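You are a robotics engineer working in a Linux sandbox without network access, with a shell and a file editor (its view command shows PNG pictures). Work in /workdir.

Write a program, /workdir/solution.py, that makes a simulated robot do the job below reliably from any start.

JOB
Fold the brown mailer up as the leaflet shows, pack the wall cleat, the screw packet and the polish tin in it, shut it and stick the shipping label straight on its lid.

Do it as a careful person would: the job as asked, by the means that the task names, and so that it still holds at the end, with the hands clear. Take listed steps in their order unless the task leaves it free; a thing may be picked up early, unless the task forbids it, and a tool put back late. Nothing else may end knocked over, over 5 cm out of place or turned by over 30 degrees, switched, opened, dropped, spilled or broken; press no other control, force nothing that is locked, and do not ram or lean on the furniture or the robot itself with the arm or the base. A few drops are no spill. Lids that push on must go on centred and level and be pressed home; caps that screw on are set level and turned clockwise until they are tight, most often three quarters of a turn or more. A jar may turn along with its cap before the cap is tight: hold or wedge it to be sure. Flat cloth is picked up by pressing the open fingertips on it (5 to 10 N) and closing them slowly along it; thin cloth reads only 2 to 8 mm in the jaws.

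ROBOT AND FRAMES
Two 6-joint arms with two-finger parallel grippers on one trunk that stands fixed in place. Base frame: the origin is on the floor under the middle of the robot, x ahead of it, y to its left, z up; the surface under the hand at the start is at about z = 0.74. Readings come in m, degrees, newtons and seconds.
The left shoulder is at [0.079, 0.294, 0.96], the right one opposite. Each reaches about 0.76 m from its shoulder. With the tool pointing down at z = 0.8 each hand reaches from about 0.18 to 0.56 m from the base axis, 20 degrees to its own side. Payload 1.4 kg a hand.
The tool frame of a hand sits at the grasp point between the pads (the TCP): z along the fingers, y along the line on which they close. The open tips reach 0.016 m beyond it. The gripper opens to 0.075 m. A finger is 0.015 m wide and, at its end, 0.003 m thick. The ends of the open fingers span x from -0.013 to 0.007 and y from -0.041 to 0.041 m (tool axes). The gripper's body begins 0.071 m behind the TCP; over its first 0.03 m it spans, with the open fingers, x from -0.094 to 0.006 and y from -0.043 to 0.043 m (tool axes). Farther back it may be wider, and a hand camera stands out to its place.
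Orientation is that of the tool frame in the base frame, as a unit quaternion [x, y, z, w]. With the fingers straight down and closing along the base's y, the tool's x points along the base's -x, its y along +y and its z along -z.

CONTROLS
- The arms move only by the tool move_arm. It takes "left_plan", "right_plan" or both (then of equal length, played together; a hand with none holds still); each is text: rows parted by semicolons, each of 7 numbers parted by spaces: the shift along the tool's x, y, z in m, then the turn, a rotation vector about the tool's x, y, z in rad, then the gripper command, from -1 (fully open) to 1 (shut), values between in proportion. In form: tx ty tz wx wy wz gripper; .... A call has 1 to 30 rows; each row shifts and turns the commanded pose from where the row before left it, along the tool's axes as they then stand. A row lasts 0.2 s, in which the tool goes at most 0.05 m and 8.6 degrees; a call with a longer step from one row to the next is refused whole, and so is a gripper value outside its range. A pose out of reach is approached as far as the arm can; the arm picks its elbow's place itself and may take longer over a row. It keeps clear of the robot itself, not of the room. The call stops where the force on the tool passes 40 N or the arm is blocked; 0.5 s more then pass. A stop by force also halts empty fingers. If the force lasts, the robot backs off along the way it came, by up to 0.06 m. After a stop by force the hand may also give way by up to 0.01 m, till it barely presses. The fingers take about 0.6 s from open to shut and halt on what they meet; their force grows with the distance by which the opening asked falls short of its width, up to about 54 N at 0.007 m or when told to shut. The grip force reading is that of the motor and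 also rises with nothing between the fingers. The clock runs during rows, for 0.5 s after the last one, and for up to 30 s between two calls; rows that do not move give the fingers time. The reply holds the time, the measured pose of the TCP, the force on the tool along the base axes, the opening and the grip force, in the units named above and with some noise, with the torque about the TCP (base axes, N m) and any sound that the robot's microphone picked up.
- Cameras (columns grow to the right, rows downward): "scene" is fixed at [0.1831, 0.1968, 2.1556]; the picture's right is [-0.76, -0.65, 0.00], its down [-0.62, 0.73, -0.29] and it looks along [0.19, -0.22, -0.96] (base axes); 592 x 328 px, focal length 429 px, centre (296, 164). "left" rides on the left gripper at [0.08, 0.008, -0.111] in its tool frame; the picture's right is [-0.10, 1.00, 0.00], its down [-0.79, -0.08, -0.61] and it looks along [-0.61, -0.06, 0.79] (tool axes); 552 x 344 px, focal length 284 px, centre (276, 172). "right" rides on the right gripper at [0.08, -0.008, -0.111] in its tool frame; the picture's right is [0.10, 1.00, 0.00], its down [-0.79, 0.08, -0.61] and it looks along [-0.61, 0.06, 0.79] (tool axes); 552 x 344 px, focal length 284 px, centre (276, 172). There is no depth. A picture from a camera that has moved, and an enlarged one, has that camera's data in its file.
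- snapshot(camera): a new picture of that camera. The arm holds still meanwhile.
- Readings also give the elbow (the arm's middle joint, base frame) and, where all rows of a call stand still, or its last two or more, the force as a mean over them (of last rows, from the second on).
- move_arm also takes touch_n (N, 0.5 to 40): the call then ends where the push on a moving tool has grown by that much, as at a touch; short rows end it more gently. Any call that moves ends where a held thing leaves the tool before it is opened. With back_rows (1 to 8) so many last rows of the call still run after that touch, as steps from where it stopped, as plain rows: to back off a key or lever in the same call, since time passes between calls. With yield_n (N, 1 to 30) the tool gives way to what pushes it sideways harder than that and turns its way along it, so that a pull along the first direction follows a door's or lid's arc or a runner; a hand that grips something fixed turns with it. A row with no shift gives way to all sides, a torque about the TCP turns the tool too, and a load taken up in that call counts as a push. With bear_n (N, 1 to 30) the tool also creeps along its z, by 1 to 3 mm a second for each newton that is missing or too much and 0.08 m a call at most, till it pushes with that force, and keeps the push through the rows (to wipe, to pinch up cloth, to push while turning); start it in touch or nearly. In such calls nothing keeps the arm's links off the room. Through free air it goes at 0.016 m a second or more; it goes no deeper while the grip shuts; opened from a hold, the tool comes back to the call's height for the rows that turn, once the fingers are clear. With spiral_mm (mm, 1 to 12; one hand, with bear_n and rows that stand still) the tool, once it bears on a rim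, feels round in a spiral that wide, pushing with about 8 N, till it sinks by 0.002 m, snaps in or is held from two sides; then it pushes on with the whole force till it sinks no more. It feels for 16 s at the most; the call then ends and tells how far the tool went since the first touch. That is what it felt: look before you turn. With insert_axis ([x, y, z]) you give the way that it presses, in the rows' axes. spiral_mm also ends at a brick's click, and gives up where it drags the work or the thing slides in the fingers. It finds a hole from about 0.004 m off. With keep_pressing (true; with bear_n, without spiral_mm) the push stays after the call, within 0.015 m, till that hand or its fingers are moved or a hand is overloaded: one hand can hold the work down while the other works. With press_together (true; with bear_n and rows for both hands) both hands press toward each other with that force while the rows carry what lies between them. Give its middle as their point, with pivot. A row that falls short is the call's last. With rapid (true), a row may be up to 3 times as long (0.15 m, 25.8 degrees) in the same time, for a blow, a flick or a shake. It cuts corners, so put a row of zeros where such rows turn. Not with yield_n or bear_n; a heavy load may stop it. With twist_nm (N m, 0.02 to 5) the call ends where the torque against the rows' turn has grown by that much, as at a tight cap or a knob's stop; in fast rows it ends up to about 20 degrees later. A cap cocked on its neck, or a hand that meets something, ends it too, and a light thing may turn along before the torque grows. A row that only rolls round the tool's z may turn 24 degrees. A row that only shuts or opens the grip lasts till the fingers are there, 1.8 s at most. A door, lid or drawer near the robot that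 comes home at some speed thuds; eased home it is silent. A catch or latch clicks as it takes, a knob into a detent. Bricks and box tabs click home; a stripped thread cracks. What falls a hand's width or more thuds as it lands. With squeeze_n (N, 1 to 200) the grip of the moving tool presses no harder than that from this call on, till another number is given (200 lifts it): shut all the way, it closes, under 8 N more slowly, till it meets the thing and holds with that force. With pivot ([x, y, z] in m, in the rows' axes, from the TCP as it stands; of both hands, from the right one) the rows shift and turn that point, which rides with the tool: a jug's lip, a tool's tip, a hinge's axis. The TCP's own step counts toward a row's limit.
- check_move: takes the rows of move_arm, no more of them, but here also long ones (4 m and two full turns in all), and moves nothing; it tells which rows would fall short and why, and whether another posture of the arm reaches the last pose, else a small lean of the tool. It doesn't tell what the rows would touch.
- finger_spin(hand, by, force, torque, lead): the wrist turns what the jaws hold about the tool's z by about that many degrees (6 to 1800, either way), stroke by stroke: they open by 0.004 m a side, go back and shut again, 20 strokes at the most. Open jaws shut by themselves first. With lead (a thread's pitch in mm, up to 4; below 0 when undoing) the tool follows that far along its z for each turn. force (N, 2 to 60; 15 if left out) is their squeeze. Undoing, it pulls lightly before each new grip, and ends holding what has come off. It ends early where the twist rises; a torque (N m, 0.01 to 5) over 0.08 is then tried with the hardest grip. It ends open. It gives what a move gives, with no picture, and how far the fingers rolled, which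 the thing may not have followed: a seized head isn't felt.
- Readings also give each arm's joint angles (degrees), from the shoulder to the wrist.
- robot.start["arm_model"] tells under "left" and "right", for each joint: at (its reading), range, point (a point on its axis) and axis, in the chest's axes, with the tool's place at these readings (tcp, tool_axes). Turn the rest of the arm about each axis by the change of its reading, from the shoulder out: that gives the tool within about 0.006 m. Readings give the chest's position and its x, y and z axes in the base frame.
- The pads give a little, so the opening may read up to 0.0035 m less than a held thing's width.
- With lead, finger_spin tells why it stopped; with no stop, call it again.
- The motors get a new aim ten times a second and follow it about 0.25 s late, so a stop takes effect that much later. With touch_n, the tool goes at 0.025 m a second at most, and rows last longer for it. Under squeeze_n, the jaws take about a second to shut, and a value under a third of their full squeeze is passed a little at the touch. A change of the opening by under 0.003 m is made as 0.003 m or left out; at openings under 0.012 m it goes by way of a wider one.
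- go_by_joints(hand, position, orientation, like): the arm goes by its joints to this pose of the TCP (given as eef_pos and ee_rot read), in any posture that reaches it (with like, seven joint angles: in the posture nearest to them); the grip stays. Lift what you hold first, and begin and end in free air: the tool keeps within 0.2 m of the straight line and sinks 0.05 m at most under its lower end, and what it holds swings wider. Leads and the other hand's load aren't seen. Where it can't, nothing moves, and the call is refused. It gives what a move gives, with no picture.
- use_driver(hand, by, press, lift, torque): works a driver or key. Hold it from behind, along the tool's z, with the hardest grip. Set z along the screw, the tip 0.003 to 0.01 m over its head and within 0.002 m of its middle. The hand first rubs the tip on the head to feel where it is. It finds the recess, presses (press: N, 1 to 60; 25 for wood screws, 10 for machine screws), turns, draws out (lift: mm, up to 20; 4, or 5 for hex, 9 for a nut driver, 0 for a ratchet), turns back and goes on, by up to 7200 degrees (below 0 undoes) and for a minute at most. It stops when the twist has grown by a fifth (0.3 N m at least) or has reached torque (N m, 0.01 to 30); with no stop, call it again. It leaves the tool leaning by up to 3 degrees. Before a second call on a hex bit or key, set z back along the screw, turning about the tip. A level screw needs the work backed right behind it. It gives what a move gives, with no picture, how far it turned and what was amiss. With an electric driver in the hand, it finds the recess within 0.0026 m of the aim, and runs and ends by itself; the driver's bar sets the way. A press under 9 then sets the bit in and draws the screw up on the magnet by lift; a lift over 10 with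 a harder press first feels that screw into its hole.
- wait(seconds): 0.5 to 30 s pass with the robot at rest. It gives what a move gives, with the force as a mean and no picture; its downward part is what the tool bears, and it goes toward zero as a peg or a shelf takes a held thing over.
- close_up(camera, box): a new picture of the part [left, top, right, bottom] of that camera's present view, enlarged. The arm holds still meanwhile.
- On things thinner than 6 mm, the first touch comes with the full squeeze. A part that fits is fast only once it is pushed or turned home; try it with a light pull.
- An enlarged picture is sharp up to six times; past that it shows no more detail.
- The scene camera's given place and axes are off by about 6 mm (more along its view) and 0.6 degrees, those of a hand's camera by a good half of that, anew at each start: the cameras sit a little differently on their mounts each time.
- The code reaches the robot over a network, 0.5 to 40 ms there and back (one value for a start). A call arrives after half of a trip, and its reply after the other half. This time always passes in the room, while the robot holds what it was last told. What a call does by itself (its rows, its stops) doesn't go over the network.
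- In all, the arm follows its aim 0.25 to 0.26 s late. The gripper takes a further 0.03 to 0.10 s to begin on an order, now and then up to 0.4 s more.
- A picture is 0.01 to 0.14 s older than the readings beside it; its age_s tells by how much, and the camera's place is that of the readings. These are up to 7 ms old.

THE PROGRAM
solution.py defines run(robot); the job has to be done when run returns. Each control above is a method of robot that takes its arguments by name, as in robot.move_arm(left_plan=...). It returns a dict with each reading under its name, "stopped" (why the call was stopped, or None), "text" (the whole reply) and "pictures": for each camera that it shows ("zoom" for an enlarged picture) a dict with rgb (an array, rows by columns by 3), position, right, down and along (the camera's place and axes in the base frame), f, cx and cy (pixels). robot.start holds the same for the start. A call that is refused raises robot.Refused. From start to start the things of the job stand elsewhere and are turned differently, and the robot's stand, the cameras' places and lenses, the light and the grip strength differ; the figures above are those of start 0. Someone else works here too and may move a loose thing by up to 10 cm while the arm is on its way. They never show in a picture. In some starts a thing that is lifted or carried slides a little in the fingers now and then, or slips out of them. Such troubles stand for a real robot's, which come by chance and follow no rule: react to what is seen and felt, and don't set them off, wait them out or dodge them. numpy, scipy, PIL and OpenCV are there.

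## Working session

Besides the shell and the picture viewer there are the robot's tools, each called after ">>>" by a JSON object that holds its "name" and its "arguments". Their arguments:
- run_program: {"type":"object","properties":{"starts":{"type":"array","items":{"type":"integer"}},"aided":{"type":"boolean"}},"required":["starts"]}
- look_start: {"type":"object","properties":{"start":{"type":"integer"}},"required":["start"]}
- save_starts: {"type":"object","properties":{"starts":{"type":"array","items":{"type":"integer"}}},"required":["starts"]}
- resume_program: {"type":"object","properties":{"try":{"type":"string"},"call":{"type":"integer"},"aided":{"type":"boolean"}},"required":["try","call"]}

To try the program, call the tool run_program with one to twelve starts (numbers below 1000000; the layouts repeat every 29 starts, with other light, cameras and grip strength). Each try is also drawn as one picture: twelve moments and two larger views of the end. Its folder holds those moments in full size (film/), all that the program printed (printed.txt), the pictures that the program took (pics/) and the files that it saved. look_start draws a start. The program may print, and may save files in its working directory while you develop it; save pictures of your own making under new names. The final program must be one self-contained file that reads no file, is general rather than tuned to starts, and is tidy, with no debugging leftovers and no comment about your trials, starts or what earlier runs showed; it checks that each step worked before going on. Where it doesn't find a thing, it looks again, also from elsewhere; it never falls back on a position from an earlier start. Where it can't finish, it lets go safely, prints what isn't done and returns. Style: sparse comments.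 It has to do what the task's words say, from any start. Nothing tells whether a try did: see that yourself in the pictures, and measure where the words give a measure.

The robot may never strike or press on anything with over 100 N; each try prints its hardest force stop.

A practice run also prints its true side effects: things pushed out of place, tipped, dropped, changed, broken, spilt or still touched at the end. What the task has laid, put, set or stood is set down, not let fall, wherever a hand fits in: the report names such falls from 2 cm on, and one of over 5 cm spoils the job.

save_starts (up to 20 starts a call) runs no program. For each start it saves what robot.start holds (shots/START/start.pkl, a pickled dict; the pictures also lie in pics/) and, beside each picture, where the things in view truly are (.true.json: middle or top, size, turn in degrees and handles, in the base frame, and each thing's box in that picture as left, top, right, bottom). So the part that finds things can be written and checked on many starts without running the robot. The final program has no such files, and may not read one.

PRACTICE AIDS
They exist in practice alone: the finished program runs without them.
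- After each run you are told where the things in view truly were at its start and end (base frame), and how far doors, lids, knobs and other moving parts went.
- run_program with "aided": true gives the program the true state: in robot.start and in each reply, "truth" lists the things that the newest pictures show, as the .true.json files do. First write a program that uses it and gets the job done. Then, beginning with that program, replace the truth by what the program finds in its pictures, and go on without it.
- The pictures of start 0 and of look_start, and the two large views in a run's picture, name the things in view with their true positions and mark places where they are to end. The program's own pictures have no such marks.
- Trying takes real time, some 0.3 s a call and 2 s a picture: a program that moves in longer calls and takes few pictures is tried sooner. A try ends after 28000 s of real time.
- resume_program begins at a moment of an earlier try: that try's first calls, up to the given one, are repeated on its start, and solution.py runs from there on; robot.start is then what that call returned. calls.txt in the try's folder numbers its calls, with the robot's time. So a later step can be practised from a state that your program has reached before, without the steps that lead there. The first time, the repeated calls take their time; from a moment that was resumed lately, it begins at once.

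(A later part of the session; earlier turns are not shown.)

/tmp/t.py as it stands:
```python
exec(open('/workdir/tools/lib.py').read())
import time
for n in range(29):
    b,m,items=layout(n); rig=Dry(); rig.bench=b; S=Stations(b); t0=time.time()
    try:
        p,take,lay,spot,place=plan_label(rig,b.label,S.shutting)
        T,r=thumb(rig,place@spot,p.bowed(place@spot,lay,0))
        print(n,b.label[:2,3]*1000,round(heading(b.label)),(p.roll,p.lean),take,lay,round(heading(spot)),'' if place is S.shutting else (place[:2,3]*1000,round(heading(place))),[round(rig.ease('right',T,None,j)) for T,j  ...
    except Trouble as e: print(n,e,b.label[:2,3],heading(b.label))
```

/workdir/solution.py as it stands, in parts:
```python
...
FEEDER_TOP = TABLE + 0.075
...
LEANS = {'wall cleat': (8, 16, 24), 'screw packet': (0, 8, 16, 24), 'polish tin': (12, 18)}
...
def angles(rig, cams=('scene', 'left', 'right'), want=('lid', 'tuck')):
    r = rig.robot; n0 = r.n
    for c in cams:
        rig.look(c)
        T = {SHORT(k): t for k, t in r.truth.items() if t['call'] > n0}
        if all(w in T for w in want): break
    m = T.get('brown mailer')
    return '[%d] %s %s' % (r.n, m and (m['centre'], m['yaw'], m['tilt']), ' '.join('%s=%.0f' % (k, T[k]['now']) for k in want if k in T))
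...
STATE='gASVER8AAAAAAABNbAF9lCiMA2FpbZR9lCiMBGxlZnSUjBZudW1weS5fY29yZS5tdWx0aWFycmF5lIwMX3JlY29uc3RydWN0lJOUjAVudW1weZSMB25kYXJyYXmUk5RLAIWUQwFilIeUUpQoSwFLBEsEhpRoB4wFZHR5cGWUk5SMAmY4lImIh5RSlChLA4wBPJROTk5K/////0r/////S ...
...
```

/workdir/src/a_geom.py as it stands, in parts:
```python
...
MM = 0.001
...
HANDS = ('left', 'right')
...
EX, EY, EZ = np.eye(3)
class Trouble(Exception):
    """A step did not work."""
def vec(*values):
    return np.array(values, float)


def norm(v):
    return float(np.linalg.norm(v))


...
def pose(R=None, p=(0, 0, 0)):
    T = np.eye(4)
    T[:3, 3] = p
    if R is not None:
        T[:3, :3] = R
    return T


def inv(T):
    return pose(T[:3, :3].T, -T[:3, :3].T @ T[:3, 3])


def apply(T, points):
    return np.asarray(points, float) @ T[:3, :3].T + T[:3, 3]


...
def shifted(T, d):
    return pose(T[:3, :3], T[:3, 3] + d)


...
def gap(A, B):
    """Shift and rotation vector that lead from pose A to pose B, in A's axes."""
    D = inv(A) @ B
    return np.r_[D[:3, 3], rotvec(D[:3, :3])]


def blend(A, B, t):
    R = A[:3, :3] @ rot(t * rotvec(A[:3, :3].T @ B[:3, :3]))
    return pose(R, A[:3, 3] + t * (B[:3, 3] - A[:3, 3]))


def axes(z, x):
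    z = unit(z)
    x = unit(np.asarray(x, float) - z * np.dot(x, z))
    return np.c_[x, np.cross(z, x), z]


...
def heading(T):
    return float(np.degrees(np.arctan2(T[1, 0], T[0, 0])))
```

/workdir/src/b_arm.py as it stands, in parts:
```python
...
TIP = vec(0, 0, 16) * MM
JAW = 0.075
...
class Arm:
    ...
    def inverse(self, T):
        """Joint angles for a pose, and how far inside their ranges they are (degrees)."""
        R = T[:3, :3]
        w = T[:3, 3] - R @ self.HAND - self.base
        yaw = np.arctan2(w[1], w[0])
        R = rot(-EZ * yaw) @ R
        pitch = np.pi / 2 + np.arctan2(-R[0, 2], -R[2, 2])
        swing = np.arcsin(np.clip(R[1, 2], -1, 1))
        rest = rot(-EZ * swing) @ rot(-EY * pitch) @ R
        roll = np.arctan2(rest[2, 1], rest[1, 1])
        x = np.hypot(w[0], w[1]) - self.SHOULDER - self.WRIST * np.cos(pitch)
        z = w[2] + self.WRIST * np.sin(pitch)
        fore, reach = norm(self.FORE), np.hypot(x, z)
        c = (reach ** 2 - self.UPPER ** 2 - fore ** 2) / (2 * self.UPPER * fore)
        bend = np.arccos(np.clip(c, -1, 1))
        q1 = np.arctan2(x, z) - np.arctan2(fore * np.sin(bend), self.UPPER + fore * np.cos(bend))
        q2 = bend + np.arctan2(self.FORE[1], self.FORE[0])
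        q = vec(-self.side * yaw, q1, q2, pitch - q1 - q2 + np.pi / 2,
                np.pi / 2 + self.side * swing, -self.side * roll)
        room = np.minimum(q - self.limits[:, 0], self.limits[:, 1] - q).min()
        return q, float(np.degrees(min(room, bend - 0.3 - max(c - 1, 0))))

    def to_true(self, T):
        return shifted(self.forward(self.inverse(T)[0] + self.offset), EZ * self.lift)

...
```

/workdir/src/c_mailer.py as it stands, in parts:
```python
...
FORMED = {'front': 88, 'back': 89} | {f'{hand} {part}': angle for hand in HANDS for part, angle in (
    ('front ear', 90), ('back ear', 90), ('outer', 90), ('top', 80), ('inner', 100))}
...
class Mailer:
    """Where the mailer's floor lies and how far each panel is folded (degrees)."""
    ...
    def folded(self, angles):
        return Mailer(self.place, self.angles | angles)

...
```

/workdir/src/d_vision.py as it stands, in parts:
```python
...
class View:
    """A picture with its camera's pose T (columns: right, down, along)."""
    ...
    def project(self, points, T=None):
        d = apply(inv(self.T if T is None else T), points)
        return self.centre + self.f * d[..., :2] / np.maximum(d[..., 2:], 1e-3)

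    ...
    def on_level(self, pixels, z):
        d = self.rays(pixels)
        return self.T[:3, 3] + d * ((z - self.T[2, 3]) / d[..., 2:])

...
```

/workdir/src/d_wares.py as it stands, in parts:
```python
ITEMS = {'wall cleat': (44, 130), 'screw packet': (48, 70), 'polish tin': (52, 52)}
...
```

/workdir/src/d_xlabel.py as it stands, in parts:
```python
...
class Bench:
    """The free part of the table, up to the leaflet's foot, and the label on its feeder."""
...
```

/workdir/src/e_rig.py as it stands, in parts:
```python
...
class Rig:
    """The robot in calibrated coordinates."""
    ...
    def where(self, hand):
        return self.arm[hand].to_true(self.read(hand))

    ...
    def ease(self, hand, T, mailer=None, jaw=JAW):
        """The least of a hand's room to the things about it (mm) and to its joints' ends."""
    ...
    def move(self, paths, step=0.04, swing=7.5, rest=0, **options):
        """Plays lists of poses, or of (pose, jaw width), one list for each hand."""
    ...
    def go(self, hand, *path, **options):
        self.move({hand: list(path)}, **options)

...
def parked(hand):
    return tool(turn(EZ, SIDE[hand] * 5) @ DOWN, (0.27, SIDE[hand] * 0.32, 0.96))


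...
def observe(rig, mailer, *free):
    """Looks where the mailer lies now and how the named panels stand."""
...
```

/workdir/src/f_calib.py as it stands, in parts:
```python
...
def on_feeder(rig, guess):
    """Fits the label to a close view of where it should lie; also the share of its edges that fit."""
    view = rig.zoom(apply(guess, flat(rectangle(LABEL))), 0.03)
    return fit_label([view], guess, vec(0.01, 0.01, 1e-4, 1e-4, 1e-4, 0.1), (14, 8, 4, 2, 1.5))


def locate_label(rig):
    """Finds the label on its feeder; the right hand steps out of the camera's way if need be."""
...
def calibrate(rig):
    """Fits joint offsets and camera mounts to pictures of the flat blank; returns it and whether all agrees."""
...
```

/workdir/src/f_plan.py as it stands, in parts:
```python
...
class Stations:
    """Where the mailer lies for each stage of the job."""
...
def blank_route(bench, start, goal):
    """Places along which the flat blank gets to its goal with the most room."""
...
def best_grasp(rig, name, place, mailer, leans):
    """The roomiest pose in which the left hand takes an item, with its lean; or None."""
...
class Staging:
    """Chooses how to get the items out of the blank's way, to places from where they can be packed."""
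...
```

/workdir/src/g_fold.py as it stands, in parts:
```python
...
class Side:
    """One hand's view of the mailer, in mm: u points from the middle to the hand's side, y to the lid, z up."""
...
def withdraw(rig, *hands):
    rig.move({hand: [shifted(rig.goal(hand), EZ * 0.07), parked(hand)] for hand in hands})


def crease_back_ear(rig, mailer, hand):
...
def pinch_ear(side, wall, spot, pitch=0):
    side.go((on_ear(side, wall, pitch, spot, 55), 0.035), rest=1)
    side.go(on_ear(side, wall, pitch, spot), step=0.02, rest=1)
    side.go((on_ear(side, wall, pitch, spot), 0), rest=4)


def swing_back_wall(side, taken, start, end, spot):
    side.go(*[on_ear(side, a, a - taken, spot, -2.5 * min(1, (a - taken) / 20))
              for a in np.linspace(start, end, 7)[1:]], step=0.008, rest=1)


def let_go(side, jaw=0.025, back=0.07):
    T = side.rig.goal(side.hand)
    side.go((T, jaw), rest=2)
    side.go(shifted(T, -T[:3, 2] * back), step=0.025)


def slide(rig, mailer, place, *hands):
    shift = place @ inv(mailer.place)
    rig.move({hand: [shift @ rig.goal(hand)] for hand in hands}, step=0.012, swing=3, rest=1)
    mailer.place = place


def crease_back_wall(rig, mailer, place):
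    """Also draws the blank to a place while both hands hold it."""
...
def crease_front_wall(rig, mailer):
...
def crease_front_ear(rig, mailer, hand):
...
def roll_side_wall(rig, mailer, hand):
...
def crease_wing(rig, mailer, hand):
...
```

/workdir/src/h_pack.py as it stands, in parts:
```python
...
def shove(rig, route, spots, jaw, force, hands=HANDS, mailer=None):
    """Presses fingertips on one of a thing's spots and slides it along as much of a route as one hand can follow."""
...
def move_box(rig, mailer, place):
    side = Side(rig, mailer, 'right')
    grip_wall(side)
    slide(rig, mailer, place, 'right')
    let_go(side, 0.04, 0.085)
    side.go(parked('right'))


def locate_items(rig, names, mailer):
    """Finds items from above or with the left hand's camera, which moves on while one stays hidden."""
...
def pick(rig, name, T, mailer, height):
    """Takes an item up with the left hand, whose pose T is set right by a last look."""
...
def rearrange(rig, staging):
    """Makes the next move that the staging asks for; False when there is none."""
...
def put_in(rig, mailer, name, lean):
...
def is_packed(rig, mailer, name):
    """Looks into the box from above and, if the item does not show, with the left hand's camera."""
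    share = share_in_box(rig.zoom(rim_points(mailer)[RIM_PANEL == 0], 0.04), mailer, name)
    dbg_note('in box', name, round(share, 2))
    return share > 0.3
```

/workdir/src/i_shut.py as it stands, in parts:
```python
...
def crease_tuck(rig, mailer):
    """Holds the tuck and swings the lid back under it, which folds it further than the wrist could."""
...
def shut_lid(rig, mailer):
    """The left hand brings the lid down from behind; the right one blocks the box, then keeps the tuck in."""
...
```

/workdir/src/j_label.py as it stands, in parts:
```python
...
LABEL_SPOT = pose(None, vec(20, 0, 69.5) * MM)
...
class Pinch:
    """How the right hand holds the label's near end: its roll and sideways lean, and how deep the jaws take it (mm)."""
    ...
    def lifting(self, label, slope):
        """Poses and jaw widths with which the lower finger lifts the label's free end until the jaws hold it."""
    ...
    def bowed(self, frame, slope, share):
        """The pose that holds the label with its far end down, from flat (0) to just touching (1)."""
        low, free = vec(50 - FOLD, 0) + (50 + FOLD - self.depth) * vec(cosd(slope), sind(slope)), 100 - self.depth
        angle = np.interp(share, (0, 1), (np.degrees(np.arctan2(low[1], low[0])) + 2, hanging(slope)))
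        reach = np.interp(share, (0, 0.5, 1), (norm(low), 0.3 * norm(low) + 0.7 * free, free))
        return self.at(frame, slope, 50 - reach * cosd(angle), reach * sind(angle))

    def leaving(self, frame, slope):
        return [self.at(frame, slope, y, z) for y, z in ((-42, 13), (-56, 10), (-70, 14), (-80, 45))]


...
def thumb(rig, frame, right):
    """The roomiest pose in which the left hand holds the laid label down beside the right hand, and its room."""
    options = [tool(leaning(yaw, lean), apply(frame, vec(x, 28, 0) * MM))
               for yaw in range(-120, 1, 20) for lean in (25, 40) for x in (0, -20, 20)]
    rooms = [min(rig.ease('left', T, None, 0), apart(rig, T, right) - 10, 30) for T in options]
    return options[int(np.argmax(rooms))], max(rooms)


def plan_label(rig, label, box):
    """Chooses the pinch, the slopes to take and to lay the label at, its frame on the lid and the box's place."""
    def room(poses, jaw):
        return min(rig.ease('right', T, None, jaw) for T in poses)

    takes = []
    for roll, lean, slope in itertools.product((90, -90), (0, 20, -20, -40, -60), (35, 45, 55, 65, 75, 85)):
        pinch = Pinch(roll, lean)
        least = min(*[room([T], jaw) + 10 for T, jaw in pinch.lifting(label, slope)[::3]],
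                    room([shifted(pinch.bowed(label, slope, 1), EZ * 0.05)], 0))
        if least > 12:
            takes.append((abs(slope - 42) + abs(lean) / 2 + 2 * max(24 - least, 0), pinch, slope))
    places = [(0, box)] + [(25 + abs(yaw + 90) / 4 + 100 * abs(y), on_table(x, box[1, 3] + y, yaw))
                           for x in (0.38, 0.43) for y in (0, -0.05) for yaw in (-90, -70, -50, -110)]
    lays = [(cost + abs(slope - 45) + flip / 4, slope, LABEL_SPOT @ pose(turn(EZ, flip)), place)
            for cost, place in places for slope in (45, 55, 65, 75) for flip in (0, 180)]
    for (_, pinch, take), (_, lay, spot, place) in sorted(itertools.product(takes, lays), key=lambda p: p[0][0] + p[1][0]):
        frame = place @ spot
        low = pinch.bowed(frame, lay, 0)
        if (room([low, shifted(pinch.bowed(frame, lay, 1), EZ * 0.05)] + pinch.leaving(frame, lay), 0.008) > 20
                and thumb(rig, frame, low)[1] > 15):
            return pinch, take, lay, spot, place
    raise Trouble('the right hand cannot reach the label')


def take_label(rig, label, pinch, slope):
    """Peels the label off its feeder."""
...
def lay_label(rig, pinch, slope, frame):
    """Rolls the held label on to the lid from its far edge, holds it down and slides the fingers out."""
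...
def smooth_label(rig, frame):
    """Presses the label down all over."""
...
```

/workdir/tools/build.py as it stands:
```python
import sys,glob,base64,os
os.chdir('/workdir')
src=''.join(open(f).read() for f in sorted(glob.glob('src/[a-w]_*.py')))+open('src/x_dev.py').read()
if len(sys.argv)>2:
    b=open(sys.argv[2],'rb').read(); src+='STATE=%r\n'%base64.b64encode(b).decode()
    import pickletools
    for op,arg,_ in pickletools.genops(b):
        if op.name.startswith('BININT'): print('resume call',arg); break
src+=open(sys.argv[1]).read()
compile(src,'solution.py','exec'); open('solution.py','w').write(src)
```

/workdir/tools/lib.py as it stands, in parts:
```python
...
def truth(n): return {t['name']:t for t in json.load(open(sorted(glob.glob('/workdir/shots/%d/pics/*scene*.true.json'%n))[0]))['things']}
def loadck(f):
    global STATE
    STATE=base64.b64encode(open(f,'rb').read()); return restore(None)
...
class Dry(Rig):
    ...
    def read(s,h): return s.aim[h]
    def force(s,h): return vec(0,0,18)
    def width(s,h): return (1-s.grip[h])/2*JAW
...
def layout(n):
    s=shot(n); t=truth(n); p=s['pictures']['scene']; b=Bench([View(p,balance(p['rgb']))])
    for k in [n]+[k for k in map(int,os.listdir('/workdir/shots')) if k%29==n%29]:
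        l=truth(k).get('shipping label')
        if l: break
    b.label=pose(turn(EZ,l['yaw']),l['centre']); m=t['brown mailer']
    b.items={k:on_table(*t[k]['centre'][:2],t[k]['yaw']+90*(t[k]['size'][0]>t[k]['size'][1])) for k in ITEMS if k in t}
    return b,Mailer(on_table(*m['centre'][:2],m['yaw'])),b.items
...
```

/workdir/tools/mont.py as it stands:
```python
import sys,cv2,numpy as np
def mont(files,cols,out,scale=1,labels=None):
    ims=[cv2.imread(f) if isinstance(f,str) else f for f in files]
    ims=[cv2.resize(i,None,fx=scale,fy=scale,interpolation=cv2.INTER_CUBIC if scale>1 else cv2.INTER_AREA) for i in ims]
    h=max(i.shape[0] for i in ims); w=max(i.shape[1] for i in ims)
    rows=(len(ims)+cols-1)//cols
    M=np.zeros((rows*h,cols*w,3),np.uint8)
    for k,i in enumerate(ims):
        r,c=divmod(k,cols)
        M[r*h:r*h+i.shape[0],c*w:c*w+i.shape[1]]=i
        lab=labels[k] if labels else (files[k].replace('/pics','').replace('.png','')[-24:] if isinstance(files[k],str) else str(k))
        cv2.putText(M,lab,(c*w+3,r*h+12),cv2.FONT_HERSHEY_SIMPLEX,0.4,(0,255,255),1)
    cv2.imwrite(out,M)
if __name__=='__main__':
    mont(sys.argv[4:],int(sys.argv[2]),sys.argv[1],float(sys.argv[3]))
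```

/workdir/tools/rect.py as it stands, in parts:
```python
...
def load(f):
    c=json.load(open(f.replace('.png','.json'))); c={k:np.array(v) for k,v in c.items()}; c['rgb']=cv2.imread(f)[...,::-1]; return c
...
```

```bash
cd /workdir && python3 - <<'E'
f='src/b_arm.py'; s=open(f).read()
s=s.replace("room = np.minimum(q - self.limits[:, 0], self.limits[:, 1] - q).min()","room = np.minimum(q - self.offset - self.limits[:, 0], self.limits[:, 1] - q + self.offset).min()")
open(f,'w').write(s)
f='src/j_label.py'; s=open(f).read()
a=s.index("    def room(poses, jaw):"); b=s.index("    places = [(0, box)]")
s=s[:a]+'''    def room(T, jaw, spare=0):
        return min(rig.ease('right', T, None, jaw) + spare, 3 * rig.arm['right'].room(T))

    takes = []
    for roll, lean, slope in itertools.product((90, -90), (0, 20, -20, -40, -60), (35, 45, 55, 65, 75, 85)):
        pinch = Pinch(roll, lean)
        least = min(*[room(T, jaw, 12) for T, jaw in pinch.lifting(label, slope)[::3]],
                    room(shifted(pinch.bowed(label, slope, 1), EZ * 0.05), 0))
        if least > 9:
            takes.append((abs(slope - 42) + abs(lean) / 2 + 3 * max(22 - least, 0), pinch, slope))
'''+s[b:]
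s=s.replace('''        if (room([low, shifted(pinch.bowed(frame, lay, 1), EZ * 0.05)] + pinch.leaving(frame, lay), 0.008) > 20
                and thumb(rig, frame, low)[1] > 15):''','''        poses = [low, shifted(pinch.bowed(frame, lay, 1), EZ * 0.05)] + pinch.leaving(frame, lay)
        if all(room(T, 0.008) > 20 for T in poses) and thumb(rig, frame, low)[1] > 15:''')
open(f,'w').write(s)
E
cat > src/k_job.py <<'E'


# ---------------------------------------------------------------- the job

def is_at(mailer, place, distance=0.012, angle=4):
    d = gap(mailer.place, place)
    return norm(d[:2]) < distance and abs(np.degrees(d[5])) < angle


class Job:
    def __init__(self, robot):
        self.rig = Rig(robot)
        self.mailer = self.stations = None

    def see(self, angles=None, *free):
        self.mailer = observe(self.rig, self.mailer.folded(angles or {}), *free)

    def look_round(self):
        rig = self.rig
        views = [View(rig.robot.start['pictures']['scene'], rig.gain['scene'])]
        rig.move({hand: [(parked(hand), JAW)] for hand in HANDS}, rest=1)
        views.append(rig.look('scene'))
        rig.bench = Bench(views)
        rig.bench.label = label = locate_label(rig)
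        for _ in range(3):
            self.mailer, agrees = calibrate(rig)
            if agrees:
                break
        else:
            raise Trouble('the cameras and the arms do not agree')
        pixels = views[0].project(apply(label, vec((0, 0, 0), (0.05, 0, 0))))
        for view in views:
            view.T = rig.scene.T
        rig.bench = Bench(views)
        middle, side = views[0].on_level(pixels, FEEDER_TOP)
        rig.bench.label = pose(axes(EZ, side - middle), middle)
        self.stations = Stations(rig.bench)

    def lay_out(self):
        rig, stations = self.rig, self.stations
        spots = [PIVOT + vec(x, y, 3) * MM for x in (0, -60, 60) for y in (0, -70, 70, 140)]
        for _ in range(16):
            locate_items(rig, ITEMS, self.mailer)
            self.see()
            route = blank_route(rig.bench, self.mailer.place, stations.flat)
            staging = Staging(rig, self.mailer, Mailer(stations.packing, FORMED), route, (stations.flat, stations.folding))
            if not rearrange(rig, staging):
                if is_at(self.mailer, stations.flat):
                    return
                shove(rig, route, spots, 0.07, 9)
        raise Trouble('the flat mailer does not get to where it can be folded')

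    def fold_back(self):
        for hand in HANDS:
            crease_back_ear(self.rig, self.mailer, hand)
            self.see({f'{hand} back ear': 92}, f'{hand} back ear')
        crease_back_wall(self.rig, self.mailer, self.stations.folding)
        self.see({'back': 45}, 'back')

    def fold_front(self):
        crease_front_wall(self.rig, self.mailer)
        self.see({'front': 85}, 'front')
        for hand in HANDS:
            crease_front_ear(self.rig, self.mailer, hand)
            self.see({f'{hand} front ear': 92}, 'front', f'{hand} front ear')

    def fold_sides(self):
        rig = self.rig
        right = Side(rig, self.mailer, 'right')
        pinch_ear(right, 44, (30, 38))
        swing_back_wall(right, 44, 44, 88, (30, 38))
        self.see({'back': 88}, 'back')
        roll_side_wall(rig, self.mailer, 'left')
        let_go(right)
        right.go(parked('right'))
        slide(rig, self.mailer, self.stations.last_wall, 'left')
        self.see({name: angle for name, angle in FORMED.items() if name.startswith('left')}, 'back', 'front')
        roll_side_wall(rig, self.mailer, 'right')
        let_go(Side(rig, self.mailer, 'left'))
        withdraw(rig, 'left')
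        slide(rig, self.mailer, self.stations.packing, 'right')
        let_go(Side(rig, self.mailer, 'right'), 0.04, 0.085)
        rig.go('right', parked('right'))
        self.see(FORMED, 'lid')

    def pack(self):
        rig, loose = self.rig, list(ITEMS)
        for _ in range(12):
            locate_items(rig, loose, self.mailer)
            name = loose[0]
            grasp = best_grasp(rig, name, rig.bench.items[name], self.mailer, LEANS[name])
            if grasp:
                pick(rig, name, grasp[0], self.mailer, 0.07)
                put_in(rig, self.mailer, name, grasp[1])
            elif not rearrange(rig, Staging(rig, self.mailer, self.mailer)):
                raise Trouble(f'the {name} is out of reach')
            self.see({}, 'lid')
            if is_packed(rig, self.mailer, name):
                del loose[0], rig.bench.items[name]
            if not loose:
                return
        raise Trouble(f'the {loose[0]} does not get into the box')

    def fold_lid(self):
        rig = self.rig
        move_box(rig, self.mailer, self.stations.shutting)
        self.see({}, 'lid')
        for hand in HANDS:
            crease_wing(rig, self.mailer, hand)
            self.see({f'{hand} wing': 93}, 'lid', 'tuck', f'{hand} wing')
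        crease_tuck(rig, self.mailer)
        self.see({'lid': -5, 'tuck': 84}, 'lid', 'tuck')

    def shut(self):
        shut_lid(self.rig, self.mailer)
        self.see({'lid': 91, 'back': 91, 'tuck': 90})

    def label(self):
        rig = self.rig
        rig.bench.label = label = locate_label(rig)
        pinch, take, lay, spot, place = plan_label(rig, label, self.mailer.place)
        dbg_note('plan', pinch.roll, pinch.lean, take, lay, heading(spot), place[:2, 3] * 1000, heading(place))
        for _ in range(3):
            if not is_at(self.mailer, place):
                route = [blend(self.mailer.place, place, t) for t in np.linspace(0, 1, 9)]
                shove(rig, route, [vec(x, 0, 69.5) * MM for x in (0, -30, 30)], 0.07, 6)
                self.see()
        take_label(rig, label, pinch, take)
        lay_label(rig, pinch, lay, self.mailer.place @ spot)
        smooth_label(rig, self.mailer.place @ LABEL_SPOT)
        self.see()
        frame = self.mailer.place @ spot
        stuck, share = on_feeder(rig, frame)
        dbg_note('stuck', round(share, 2), gap(frame, stuck)[:3] * 1000, np.degrees(gap(frame, stuck)[3:]))


STEPS = (Job.look_round, Job.lay_out, Job.fold_back, Job.fold_front, Job.fold_sides, Job.pack, Job.fold_lid, Job.shut, Job.label)
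E
cat > src/x_dev.py <<'E'

# ---- dev harness
import pickle, base64, traceback, builtins
np.set_printoptions(precision=1, suppress=True, linewidth=200)
LOGF = None; ROBOT = None
def print(*a, **k):
    builtins.print(*a, **k, **({'file': LOGF, 'flush': True} if LOGF else {}))
class Counter:
    def __init__(s, robot, n=0):
        global ROBOT, LOGF
        s._r = robot; s.n = n; s.start = robot.start; s.Refused = robot.Refused; s.truth = {}; s.views = []; ROBOT = s; LOGF = open('log.txt', 'w')
    def __getattr__(s, name):
        f = getattr(s._r, name)
        def g(**kw):
            s.n += 1
            r = f(**kw)
            for t in r.get('truth', []) or []:
                s.truth[t['name']] = t; t['call'] = s.n
            if r.get('heard'): print('  [%d] HEARD %s' % (s.n, r['heard']))
            if r.get('stopped'): print('  [%d] STOPPED %s' % (s.n, r['stopped']))
            return r
        return g
def plain(v):
    if isinstance(v, (Mailer, Stations, Bench)): return ('OBJ', type(v).__name__, vars(v))
    return v
def unplain(v):
    return mk(globals()[v[1]], v[2]) if isinstance(v, tuple) and len(v) == 3 and isinstance(v[0], str) and v[0] == 'OBJ' else v
def save(name, rig, **more):
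    r = rig.robot
    st = dict(aim=rig.aim, grip=rig.grip, reply={k: v for k, v in rig.reply.items() if k not in ('pictures', 'arm_model')}, arm={h: vars(a) for h, a in rig.arm.items()},
              scene={k: v for k, v in vars(rig.scene).items() if k in ('camera', 'f', 'centre', 'given', 'T', 'size')})
    st['extra'] = {k: plain(v) for k, v in vars(rig).items() if k not in ('robot', 'aim', 'grip', 'reply', 'arm', 'scene')}
    pickle.dump((r.n, st, {k: plain(v) for k, v in more.items()}), open('ck_%s.pkl' % name, 'wb'))
    print('CK', name, r.n, 't', rig.reply['time_s'])
def restore(robot):
    n, st, more = pickle.loads(base64.b64decode(STATE))
    rig = mk(Rig, dict(aim=st['aim'], grip=st['grip'], reply=st['reply'], arm={h: mk(Arm, a) for h, a in st['arm'].items()}, scene=mk(View, st['scene']), **{k: unplain(v) for k, v in st['extra'].items()}))
    rig.robot = Counter(robot, n) if robot else None
    return rig, {k: unplain(v) for k, v in more.items()}
def mk(c, d):
    o = c.__new__(c); vars(o).update(d); return o
SHORT = lambda n: n.replace('brown mailer ', '').replace('left ', 'L').replace('right ', 'R').replace(' wall', '').replace('wall ', '').replace('lid wing', 'wing').replace(' flap', '').replace('back ear', 'be').replace('front ear', 'fe')
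def fresh(k=1): return {n: t for n, t in ROBOT.truth.items() if t['call'] > ROBOT.n - k}
def truth_line(T):
    m = T.get('brown mailer')
    return '%s %s' % (m and '(%.0f %.0f %.0f %s)' % (m['centre'][0] * 1000, m['centre'][1] * 1000, m['yaw'], m['tilt']), ' '.join('%s=%.0f' % (SHORT(k), t['now']) for k, t in sorted(T.items()) if 'now' in t and abs(t['now']) > 2))
def tipat(rig, m, h, point=TIP):
    return apply(inv(m.place), apply(rig.where(h), point)) * 1000
def short(v):
    if isinstance(v, (float, np.floating)): return '%.2f' % v if abs(v) < 2 else '%.1f' % v
    if isinstance(v, tuple): return ' '.join(map(short, v))
    return str(v)
def dbg_note(*a): print('[%d]' % ROBOT.n, *map(short, a))
def dbg_travel(hand, room):
    if room < 20: dbg_note('tight travel', hand, room)
def dbg_seen(rig, m, share, free):
    dbg_note('seen', m.place[:2, 3] * 1000, heading(m.place), share, *['%s=%.0f' % (SHORT(k), m.angles[k]) for k in free], '|', truth_line(fresh()))
def dbg_item(rig, name, place, fit):
    t = fresh(2).get(name)
    dbg_note(' ', name[-6:], fit, place is not None and (place[:2, 3] * 1000, round(heading(place))), '|', t and (vec(*t['centre']) * 1000, t['yaw']))
CAMS = ()
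def dbg_label(rig, tag, frame):
    for c in CAMS: rig.look(c)
    t = fresh(len(CAMS)).get('shipping label')
    dbg_note(tag, apply(inv(frame), apply(rig.where('right'), TIP)) * 1000, rig.force('right'), rig.width('right') * 1000, t and (vec(*t['centre']) * 1000, t['yaw'], t['tilt']))
SHOW = None
def dbg(tag, side, cam=None):
    rig, h = side.rig, side.hand
    look = CAMS and (SHOW is None or tag.split()[0] in SHOW)
    if look:
        for c in CAMS: rig.look(h if c == 'hand' else c)
    dbg_note(' ', tag, h[0], tipat(rig, side.mailer, h) * (side.s, 1, 1), rig.force(h), 'w%.1f' % (rig.width(h) * 1000), truth_line(fresh(len(CAMS))) if look else '')
def dbl(tag, side, other, extra=None):
    rig = side.rig
    for c in CAMS: rig.look('right' if c == 'hand' else c)
    dbg_note(' ', tag, tipat(rig, side.mailer, 'right'), tipat(rig, side.mailer, 'left'), *[side.mailer.place[:3, :3].T @ extra[h] * 1000 for h in HANDS[::-1] if extra], truth_line(fresh(len(CAMS))) if CAMS else '')
def dev_run(robot, last=99):
    if 'STATE' in globals():
        rig, st = restore(robot); first = st.pop('k'); job = mk(Job, dict(st, rig=rig))
    else:
        job, first = Job(Counter(robot)), 0
    for k, step in list(enumerate(STEPS))[first:last]:
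        try: step(job)
        except Exception as e:
            print(traceback.format_exc()[-900:])
            builtins.print('FAILED', step.__name__, ROBOT.n, repr(e)[:200])
            for c in ('scene', 'left', 'right'): job.rig.look(c)
            print(truth_line(fresh(3)))
            return
        save(str(k + 1), job.rig, k=k + 1, **{n: v for n, v in vars(job).items() if n != 'rig'})
    builtins.print('DONE', ROBOT.n)
E
sed -i "/print('   ', \[mailer.place/d" src/i_shut.py
cat > src/x1.py <<'E'
def run(robot):
    dev_run(robot, 2)
E
python3 /tmp/t.py | cut -c1-110 | awk '$1==1||$1==11||$1==14||$1==20||$1==28||$1==22||$1==9||$1==19' ; python3 tools/build.py src/x1.py
```

```text
1 [ 479. -401.] -53 (-90, -40) 45 45 0 (array([430.,   0.]), -50) [8, 12, 11, 18, 18] 30 0.5s
9 [ 331. -395.] -73 (90, -20) 75 45 0  [8, 20, 17, 23, 23] 30 0.5s
11 [ 428. -390.] -64 (-90, -20) 45 45 0 (array([430.,   0.]), -50) [9, 13, 13, 19, 19] 30 0.6s
14 [ 248. -387.] -108 (90, -20) 75 45 0  [6, 20, 17, 23, 23] 30 0.9s
19 [ 394. -358.] -76 (90, -20) 55 45 0  [11, 15, 14, 21, 20] 30 0.8s
20 [ 310. -445.] -61 (-90, -40) 75 45 0 (array([430.,   0.]), -50) [6, 19, 15, 13, 11] 30 0.7s
22 [ 340. -440.] -67 (-90, -20) 55 45 0 (array([430.,   0.]), -50) [10, 15, 14, 19, 16] 30 0.6s
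28 [ 484. -352.] -58 (90, -20) 35 45 0  [9, 11, 12, 17, 15] 30 0.5s
```

>>> {"name": "run_program", "arguments": {"starts": [5,6], "aided": true}}

```text
start 5: the program ran to its end; ended at 523 s after 236 calls; force stops 0; side effects: none; picture: runs/070_start5/film.png
truly, at the start (base frame, m): brown mailer middle [0.538, -0.093, 0.741], turned 80.0 degrees; wall cleat middle [0.316, 0.247, 0.748], turned -172.0 degrees; brown mailer inside top [0.534, -0.092, 0.743], turned 80.0 degrees; screw packet middle [0.583, 0.277, 0.748], turned -8.0 degrees; polish tin middle [0.479, 0.386, 0.748], turned 123.0 degrees; shipping label middle [0.335, -0.348, 0.815], turned -122.0 degrees; brown mailer right lid wing middle [0.363, 0.058, 0.741], turned to 0.0 degrees (shut 90.0, open 0.0); brown mailer tuck flap middle [0.249, -0.041, 0.741], turned to -0.0 degrees (shut 90.0, open 0.0); brown mailer lid middle [0.343, -0.058, 0.741], turned to 0.0 degrees (shut 90.0, open 0.0); brown mailer right back ear middle [0.464, 0.052, 0.741], turned to 0.0 degrees (shut 90.0, open 0.0); brown mailer left lid wing middle [0.321, -0.174, 0.741], turned to 0.0 degrees (shut 90.0, open 0.0); brown mailer back wall middle [0.439, -0.075, 0.741], turned to -0.0 degrees (shut 90.0, open 0.0); brown mailer right inner wall middle [0.576, 0.117, 0.741], turned to 0.0 degrees (shut 90.0, open 0.0); brown mailer left back ear middle [0.418, -0.203, 0.741], turned to 0.0 degrees (shut 90.0, open 0.0); brown mailer right wall top middle [0.569, 0.08, 0.741], turned to 0.0 degrees (shut 90.0, open 0.0); brown mailer right outer wall middle [0.562, 0.043, 0.741], turned to 0.0 degrees (shut 90.0, open 0.0)
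truly, at the end (base frame, m): brown mailer middle [0.511, 0.02, 0.741], turned 123.0 degrees; wall cleat middle [0.318, 0.402, 0.748], turned -90.0 degrees; brown mailer inside top [0.508, 0.018, 0.743], turned 123.0 degrees; screw packet middle [0.299, 0.333, 0.748], turned 90.0 degrees; polish tin middle [0.479, 0.386, 0.748], turned 123.0 degrees; shipping label middle [0.335, -0.348, 0.815], turned -122.0 degrees; label feeder middle [0.363, -0.365, 0.777], turned -122.0 degrees; brown mailer right inner wall middle [0.394, 0.199, 0.742], turned to 0.0 degrees (shut 90.0, open 0.0); brown mailer tuck flap middle [0.266, -0.14, 0.742], turned to -0.0 degrees (shut 90.0, open 0.0); brown mailer left lid wing middle [0.409, -0.188, 0.742], turned to 0.5 degrees (shut 90.0, open 0.0); brown mailer right wall top middle [0.415, 0.167, 0.742], turned to 0.0 degrees (shut 90.0, open 0.0); brown mailer lid middle [0.345, -0.089, 0.742], turned to 0.0 degrees (shut 90.0, open 0.0); brown mailer right outer wall middle [0.435, 0.136, 0.742], turned to 0.0 degrees (shut 90.0, open 0.0); brown mailer right back ear middle [0.357, 0.074, 0.742], turned to 0.6 degrees (shut 90.0, open 0.0); brown mailer left back ear middle [0.499, -0.142, 0.742], turned to 0.4 degrees (shut 90.0, open 0.0); brown mailer right front ear middle [0.523, 0.183, 0.742], turned to 0.2 degrees (shut 90.0, open 0.0)
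truly, parts that move: brown mailer right lid wing turns from 90 (shut) to 0 (open) degrees: 0 at the start, 0 to 0.4 on the way, 0.4 at the end; brown mailer tuck flap turns from 90 (shut) to 0 (open) degrees: -0 at the start, -0 to -0 on the way, -0 at the end; brown mailer lid turns from 90 (shut) to 0 (open) degrees: 0 at the start, -0.1 to 0.1 on the way, 0 at the end; brown mailer right back ear turns from 90 (shut) to 0 (open) degrees: 0 at the start, 0 to 0.6 on the way, 0.6 at the end; brown mailer left lid wing turns from 90 (shut) to 0 (open) degrees: 0 at the start, 0 to 0.5 on the way, 0.5 at the end; brown mailer back wall turns from 90 (shut) to 0 (open) degrees: -0 at the start, -0 to 0.1 on the way, -0 at the end; brown mailer right inner wall turns from 90 (shut) to 0 (open) degrees: 0 at the start, 0 to 0 on the way, 0 at the end; brown mailer left back ear turns from 90 (shut) to 0 (open) degrees: 0 at the start, 0 to 0.4 on the way, 0.4 at the end
FAILED lay_out 233 Trouble('the flat mailer does not get to where it can be folded')

start 6: the program ran to its end; ended at 76 s after 62 calls; force stops 1, the hardest at 40 N; side effects: kit cleat is still touched; picture: runs/070_start6/film.png
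truly, at the start (base frame, m): brown mailer middle [0.439, -0.043, 0.741], turned -123.0 degrees; wall cleat middle [0.388, 0.258, 0.748], turned 148.0 degrees; brown mailer inside top [0.442, -0.045, 0.743], turned -123.0 degrees; screw packet middle [0.686, 0.08, 0.748], turned -4.0 degrees; polish tin middle [0.572, 0.244, 0.748], turned -33.0 degrees; shipping label middle [0.56, -0.459, 0.815], turned -115.0 degrees; brown mailer front wall middle [0.355, 0.011, 0.741], turned to 0.0 degrees (shut 90.0, open 0.0); brown mailer left front ear middle [0.426, 0.119, 0.741], turned to -0.0 degrees (shut 90.0, open 0.0); brown mailer right front ear middle [0.286, -0.099, 0.741], turned to -0.0 degrees (shut 90.0, open 0.0); brown mailer right outer wall middle [0.364, -0.159, 0.741], turned to 0.0 degrees (shut 90.0, open 0.0); brown mailer right wall top middle [0.343, -0.191, 0.741], turned to 0.0 degrees (shut 90.0, open 0.0); brown mailer right inner wall middle [0.323, -0.222, 0.741], turned to 0.0 degrees (shut 90.0, open 0.0); brown mailer left outer wall middle [0.514, 0.073, 0.741], turned to 0.0 degrees (shut 90.0, open 0.0); brown mailer right back ear middle [0.452, -0.205, 0.741], turned to 0.0 degrees (shut 90.0, open 0.0); brown mailer left wall top middle [0.534, 0.105, 0.741], turned to 0.0 degrees (shut 90.0, open 0.0); brown mailer left inner wall middle [0.554, 0.136, 0.741], turned to 0.0 degrees (shut 90.0, open 0.0)
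truly, at the end (base frame, m): brown mailer middle [0.439, -0.043, 0.741], turned -123.0 degrees; wall cleat middle [0.372, 0.304, 0.748], turned 91.0 degrees; brown mailer inside top [0.442, -0.045, 0.743], turned -123.0 degrees; screw packet middle [0.686, 0.08, 0.748], turned -4.0 degrees; polish tin middle [0.572, 0.244, 0.748], turned -33.0 degrees; shipping label middle [0.56, -0.459, 0.815], turned -115.0 degrees; brown mailer left front ear middle [0.426, 0.119, 0.741], turned to -0.0 degrees (shut 90.0, open 0.0); brown mailer left inner wall middle [0.554, 0.136, 0.741], turned to 0.0 degrees (shut 90.0, open 0.0); brown mailer right inner wall middle [0.323, -0.222, 0.741], turned to 0.0 degrees (shut 90.0, open 0.0); brown mailer left wall top middle [0.534, 0.105, 0.741], turned to 0.0 degrees (shut 90.0, open 0.0); brown mailer right wall top middle [0.343, -0.191, 0.741], turned to 0.0 degrees (shut 90.0, open 0.0); brown mailer left outer wall middle [0.514, 0.073, 0.741], turned to 0.0 degrees (shut 90.0, open 0.0); brown mailer front wall middle [0.355, 0.011, 0.741], turned to 0.0 degrees (shut 90.0, open 0.0); brown mailer right outer wall middle [0.364, -0.159, 0.741], turned to 0.0 degrees (shut 90.0, open 0.0); brown mailer right back ear middle [0.452, -0.205, 0.741], turned to 0.0 degrees (shut 90.0, open 0.0); brown mailer right front ear middle [0.286, -0.099, 0.741], turned to -0.0 degrees (shut 90.0, open 0.0)
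truly, parts that move: brown mailer front wall turns from 90 (shut) to 0 (open) degrees: 0 at the start, 0 to 0 on the way, 0 at the end; brown mailer left front ear turns from 90 (shut) to 0 (open) degrees: -0 at the start, -0 to -0 on the way, -0 at the end; brown mailer right front ear turns from 90 (shut) to 0 (open) degrees: -0 at the start, -0 to -0 on the way, -0 at the end; brown mailer right outer wall turns from 90 (shut) to 0 (open) degrees: 0 at the start, 0 to 0 on the way, 0 at the end; brown mailer right wall top turns from 90 (shut) to 0 (open) degrees: 0 at the start, 0 to 0 on the way, 0 at the end; brown mailer right inner wall turns from 90 (shut) to 0 (open) degrees: 0 at the start, 0 to 0 on the way, 0 at the end; brown mailer left outer wall turns from 90 (shut) to 0 (open) degrees: 0 at the start, 0 to 0 on the way, 0 at the end; brown mailer right back ear turns from 90 (shut) to 0 (open) degrees: 0 at the start, 0 to 0 on the way, 0 at the end
FAILED lay_out 59 Trouble('stopped in row 3 (left hand): the force on the tool passed its limit at 40 N (the readings are from after the stop); the commanded pose is now the measured one')
```

```bash
cd /workdir && cut -c1-200 runs/070_start5/log.txt | head -90; echo; cut -c1-200 runs/070_start6/log.txt
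```

```text
[5] label 0.07 [ 345.8 -398.7] -35.3
[8] label 1.00 [ 337.2 -360. ] -122.1
[12] survey 0.88 402
[14] sight left 226 True
[16] sight left 129 True
[18] sight left 145 True
[20] sight left 201 True
[22] sight left 145 True
[24] sight left 155 True
[26] sight left 161 True
[28] sight left 245 True
[31] sight right 234 False
[33] sight right 148 True
[35] sight right 169 True
[37] sight right 199 True
[39] sight right 196 True
[41] sight right 188 True
[43] sight right 131 False
[45] sight right 244 True
[47] seen [ 534.  -102.1] 78.6 0.88 | (538 -93 80 0) 
[47] calib [8, 8] 0.71 [ 1.1 -0.5  0.9 -1.3  0.5  1. ] [-1.2  0.1  0.1  2.1  0.2  1.1] [-2.3  3.9  6. ] [ 1.3 -2.  -5.9] [-0.3  0.5] [-0.1  0.1  0.   0.   0.  -0.3]
CK 1 47 t 51.9
[50]    cleat 0.95 [313.2 244.2] 7 | [316. 247. 748.] -172.0
[50]   packet 0.88 [574.5 268.6] 172 | [583. 277. 748.] -8.0
[50]   sh tin 0.88 [476.9 378.3] 104 | [479. 386. 748.] 123.0
[51] seen [ 534.  -102.1] 78.6 0.87 | (538 -93 80 0) 
[51] stage wall cleat [320. 397.]
[53]    cleat 0.92 [315.8 242.8] 6 | [316. 247. 748.] -172.0
[55] low [-1.4  0.7 -0.1] [-0.7  0.   2.6]
[56] held 43.2
[65]    cleat 0.94 [318.1 396.9] 89 | [318. 402. 748.] -90.0
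[65]   packet 0.89 [573.9 267.7] 170 | [583. 277. 748.] -8.0
[65]   sh tin 0.86 [477.4 377.9] 102 | [479. 386. 748.] 123.0
[66] seen [ 534.  -102.1] 78.5 0.88 | (538 -93 80 0) 
[66] stage screw packet [300. 327.]
[68]   packet 0.97 [584.7 266. ] 170 | [583. 277. 748.] -8.0
[70] low [-4.7  0.9 -1.4] [ 4.4 -1.2  7. ]
[71] held 47.5
[81]    cleat 0.94 [318.  397.6] 89 | [318. 402. 748.] -90.0
[81]   packet 0.96 [298.1 329.5] 89 | [299. 333. 748.] 90.0
[81]   sh tin 0.88 [477.1 379.1] 85 | [479. 386. 748.] 123.0
[82] seen [ 534.  -102.1] 78.6 0.87 | (538 -93 80 0) 
[82] stage None None
[84] shove right 34 34 [-0. 60.  3.] [-5.2 -0.6  0. ] [ 0.7 -0.2 15.7]
[87]   end [-4.4 13.9  1.2] [ 1.3 -3.3  0.4] [-3.6  2.4 10.8] [ 0.  0. -9.] [365.   0.] -90.0
[93]    cleat 0.94 [318.4 397.4] 89 | [318. 402. 748.] -90.0
[93]   packet 0.95 [298.6 329.3] 89 | [299. 333. 748.] 90.0
[93]   sh tin 0.86 [477.6 378.6] 93 | [479. 386. 748.] 123.0
[96] seen [487.  -66.6] 90.5 0.75 | (490 -58 92 0) 
[96] stage None None
[98] shove right 32 32 [ 0. 60.  3.] [-6.3 -2.1  0.9] [-5.2 -3.2 10.6]
[101]   end [-1.5 14.3  1.3] [ 1.3 -3.   0.6] [-2.9  2.1  9.6] [ 0.  0. -9.] [365.   0.] -90.0
[107]    cleat 0.94 [318.2 397.2] 89 | [318. 402. 748.] -90.0
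[107]   packet 0.95 [298.6 329.1] 89 | [299. 333. 748.] 90.0
[107]   sh tin 0.86 [477.7 378.5] 90 | [479. 386. 748.] 123.0
[108] seen [461.8 -44.4] 96.6 0.75 | (464 -37 98 0) 
[108] stage None None
[110] shove right 31 31 [ 0. 60.  3.] [-6.3 -1.8  1. ] [-3.6 -2.5 10.3]
[113]   end [-0.9 12.   1.5] [ 1.2 -2.5  0.7] [-1.7  2.5  8.4] [ 0. -0. -9.] [365.   0.] -90.0
[119]    cleat 0.94 [318.7 397.3] 89 | [318. 402. 748.] -90.0
[119]   packet 0.96 [298.6 329. ] 89 | [299. 333. 748.] 90.0
[119]   sh tin 0.88 [477.7 378.4] 89 | [479. 386. 748.] 123.0
[120] seen [447.2 -38.5] 102.2 0.74 | (449 -31 103 0) 
[120] stage None None
[122] shove right 33 33 [ 0. 60.  3.] [-5.8 -1.   1.3] [-2.2 -3.3 10. ]
[125]   end [-24.8 -30.1   3.2] [-5.8  5.6  4.8] [-5.9 -5.5 16.6] [-0.  0. -9.] [365.   0.] -90.0
[130]    cleat 0.94 [318.4 397.2] 89 | [318. 402. 748.] -90.0
[130]   packet 0.96 [298.5 329.2] 89 | [299. 333. 748.] 90.0
[130]   sh tin 0.88 [477.7 378.4] 89 | [479. 386. 748.] 123.0
[133] seen [491.   -8.7] 103.8 0.80 | (493 0 105 0) 
[133] stage None None
[135] shove right 30 30 [ 0. 60.  3.] [-6.  -2.4  1. ] [ 2.   1.3 12.6]
[137]   end [1.1 9.3 1.6] [ 0.5 -2.1  0.5] [-3.3  1.2  6.6] [ 0. -0. -9.] [365.  -0.] -90.0
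[142]    cleat 0.94 [318.7 397.2] 89 | [318. 402. 748.] -90.0
[142]   packet 0.95 [298.8 329.2] 89 | [299. 333. 748.] 90.0
[142]   sh tin 0.88 [477.6 378.3] 90 | [479. 386. 748.] 123.0
[143] seen [455.4  -7.4] 107.0 0.75 | (457 0 108 0) 
[143] stage None None
[145] shove right 30 30 [-0. 60.  3.] [-4.3 -2.7  1.6] [ 2.3  0.8 10.8]
[148]   end [1.2 8.7 1.8] [ 0.6 -2.2  0.2] [-3.2  0.8  7.7] [ 0. -0. -9.] [365.   0.] -90.0
[153]    cleat 0.94 [319. 397.] 89 | [318. 402. 748.] -90.0
[153]   packet 0.95 [298.7 328.9] 89 | [299. 333. 748.] 90.0
[153]   sh tin 0.87 [477.8 378. ] 88 | [479. 386. 748.] 123.0
[154] seen [439.8 -14.1] 111.3 0.75 | (441 -7 112 0) 
[154] stage None None
[156] shove right 31 31 [ 0. 60.  3.] [-4.9 -3.5  1.7] [-2.3 -3.7  8.1]
[159]   end [-16.9 -25.6   2.2] [-3.4  5.6  3.7] [-7.5 -6.8 13.7] [ 0. -0. -9.] [365.   0.] -90.0
[164]    cleat 0.94 [318.9 397. ] 89 | [318. 402. 748.] -90.0
[164]   packet 0.95 [298.6 328.9] 89 | [299. 333. 748.] 90.0
[164]   sh tin 0.87 [477.8 378. ] 88 | [479. 386. 748.] 123.0

[5] label 0.99 [ 553.7 -458.7] -115.4
[9] survey 0.89 390
[11] sight left 265 True
[13] sight left 125 True
[15] sight left 139 True
[17] sight left 209 True
[19] sight left 222 False
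[21] sight left 225 True
[23] sight left 163 True
[25] sight left 265 True
[28] sight right 240 False
[30] sight right 114 True
[32] sight right 155 True
[34] sight right 230 True
[36] sight right 201 True
[38] sight right 210 True
[40] sight right 187 False
[42] sight right 270 True
[44] seen [445.1 -47.3] -123.5 0.86 | (439 -43 -123 0) 
[44] calib [8, 8] 0.66 [-0.2 -0.5  0.6 -2.8 -1.5  0.3] [-2.  -0.6  0.8 -1.  -2.8  0.8] [-2.3 -3.2 -0.1] [-1.1 -3.4  1.7] [-0.1 -0.6] [-0. -0.  0.  0.  0.  0.]
CK 1 44 t 49.4
[47]    cleat 0.91 [390.4 256.9] 147 | [388. 258. 748.] 148.0
[47]   packet 0.88 [694.2  73. ] 173 | [686.  80. 748.] -4.0
[47]   sh tin 0.84 [582.1 238.4] 168 | [572. 244. 748.] -33.0
[48] seen [445.1 -47.3] -123.5 0.86 | (439 -43 -123 0) 
[48] stage wall cleat [380. 302.]
[50]    cleat 0.94 [396.2 254.8] 147 | [388. 258. 748.] 148.0
[52] low [-6.3  0.6  0.4] [-6.5  0.7 13. ]
[53] held 43.1
  [59] STOPPED stopped in row 3 (left hand): the force on the tool passed its limit at 40 N (the readings are from after the stop); the commanded pose is now the measured one
~~~~~~^^^^^^^^^^^^^^
  File "solution.py", line 1559, in rearrange
    carry(rig, name, grasp, goal, staging.mailer)
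    ~~~~~^^^^^^^^^^^^^^^^^^^^^^^^^^^^^^^^^^^^^^^^
  File "solution.py", line 1547, in carry
    rig.go('left', shifted(T, extra - EZ * 2 * MM), step=0.006, rest=1)
    ~~~~~~^^^^^^^^^^^^^^^^^^^^^^^^^^^^^^^^^^^^^^^^^^^^^^^^^^^^^^^^^^^^^
  File "solution.py", line 812, in go
    self.move({hand: list(path)}, **options)
    ~~~~~~~~~^^^^^^^^^^^^^^^^^^^^^^^^^^^^^^^
  File "solution.py", line 790, in move
    self.play(tracks, **options)
    ~~~~~~~~~^^^^^^^^^^^^^^^^^^^
  File "solution.py", line 809, in play
    raise Trouble(self.reply['stopped'] or text[text.index('out of reach'):].split('\n')[0])
<run_path>.Trouble: stopped in row 3 (left hand): the force on the tool passed its limit at 40 N (the readings are from after the stop); the commanded pose is now the measured one

(439 -43 -123 0) 
```

```bash
cd /workdir && cat > tools/log.py <<'E'
exec(open('/workdir/tools/lib.py').read())
L=pickle.load(open(sys.argv[1]+'/log.pkl','rb')); h=sys.argv[2]; a,b=int(sys.argv[3]),int(sys.argv[4])
rig,st=loadck(sorted(glob.glob(sys.argv[1]+'/ck_*.pkl')+sys.argv[5:])[0])
for n,aim,r,o in L:
    if a<=n<=b:
        rig.reply=r; W=rig.where(h); G=rig.arm[h].to_true(aim[h])
        print(n,r['time_s'],'aim',apply(G,TIP)*1000,'is',apply(W,TIP)*1000,'rot',np.degrees(gap(G,W)[3:]),'z',W[:3,2]*100,'F',rig.force(h),'w%.1f'%(rig.width(h)*1000),o or '')
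E
cat >> src/x_dev.py <<'E'
LOG=[]
_play=Rig.play
def _logged(self,tracks,**o):
    try: _play(self,tracks,**o)
    finally:
        LOG.append((self.robot.n,{h:self.aim[h].copy() for h in HANDS},{k:v for k,v in self.reply.items() if k not in('pictures','arm_model','truth')},o))
        pickle.dump(LOG,open('log.pkl','wb'))
Rig.play=_logged
E
ls runs/070_start6 runs/070_start6/pics | tail -22 | tr '\n' ' '; tail -12 runs/070_start6/calls.txt; python3 tools/mont.py v/a.png 3 0.9 runs/070_start6/pics/06[012]*.png
```

```text
044_right.json 044_right.png 046_right.json 046_right.png 049_right.json 049_right.png 051_zoom.json 051_zoom.png 053_left.json 053_left.png 054_scene.json 054_scene.png 055_zoom.json 055_zoom.png 058_left.json 058_left.png 070_scene.json 070_scene.png 071_left.json 071_left.png 072_right.json 072_right.png 51 62.8 s move_arm
52 64.3 s move_arm
53 67.2 s move_arm
54 68.4 s move_arm
55 71.6 s move_arm
56 72.7 s move_arm
57 73.6 s move_arm
58 74.6 s move_arm
59 76.0 s move_arm
60 76.0 s snapshot
61 76.0 s snapshot
62 76.0 s snapshot[ WARN:0@0.008] global loadsave.cpp:275 findDecoder imread_('runs/070_start6/pics/06[012]*.png'): can't open/read file: check file path/integrity
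Traceback (most recent call last):
  File "/workdir/tools/mont.py", line 15, in <module>
    mont(sys.argv[4:],int(sys.argv[2]),sys.argv[1],float(sys.argv[3]))
    ~~~~^^^^^^^^^^^^^^^^^^^^^^^^^^^^^^^^^^^^^^^^^^^^^^^^^^^^^^^^^^^^^^
  File "/workdir/tools/mont.py", line 4, in mont
    ims=[cv2.resize(i,None,fx=scale,fy=scale,interpolation=cv2.INTER_CUBIC if scale>1 else cv2.INTER_AREA) for i in ims]
         ~~~~~~~~~~^^^^^^^^^^^^^^^^^^^^^^^^^^^^^^^^^^^^^^^^^^^^^^^^^^^^^^^^^^^^^^^^^^^^^^^^^^^^^^^^^^^^^^^
cv2.error: OpenCV(4.12.0) /io/opencv/modules/imgproc/src/resize.cpp:4208: error: (-215:Assertion failed) !ssize.empty() in function 'resize'
```

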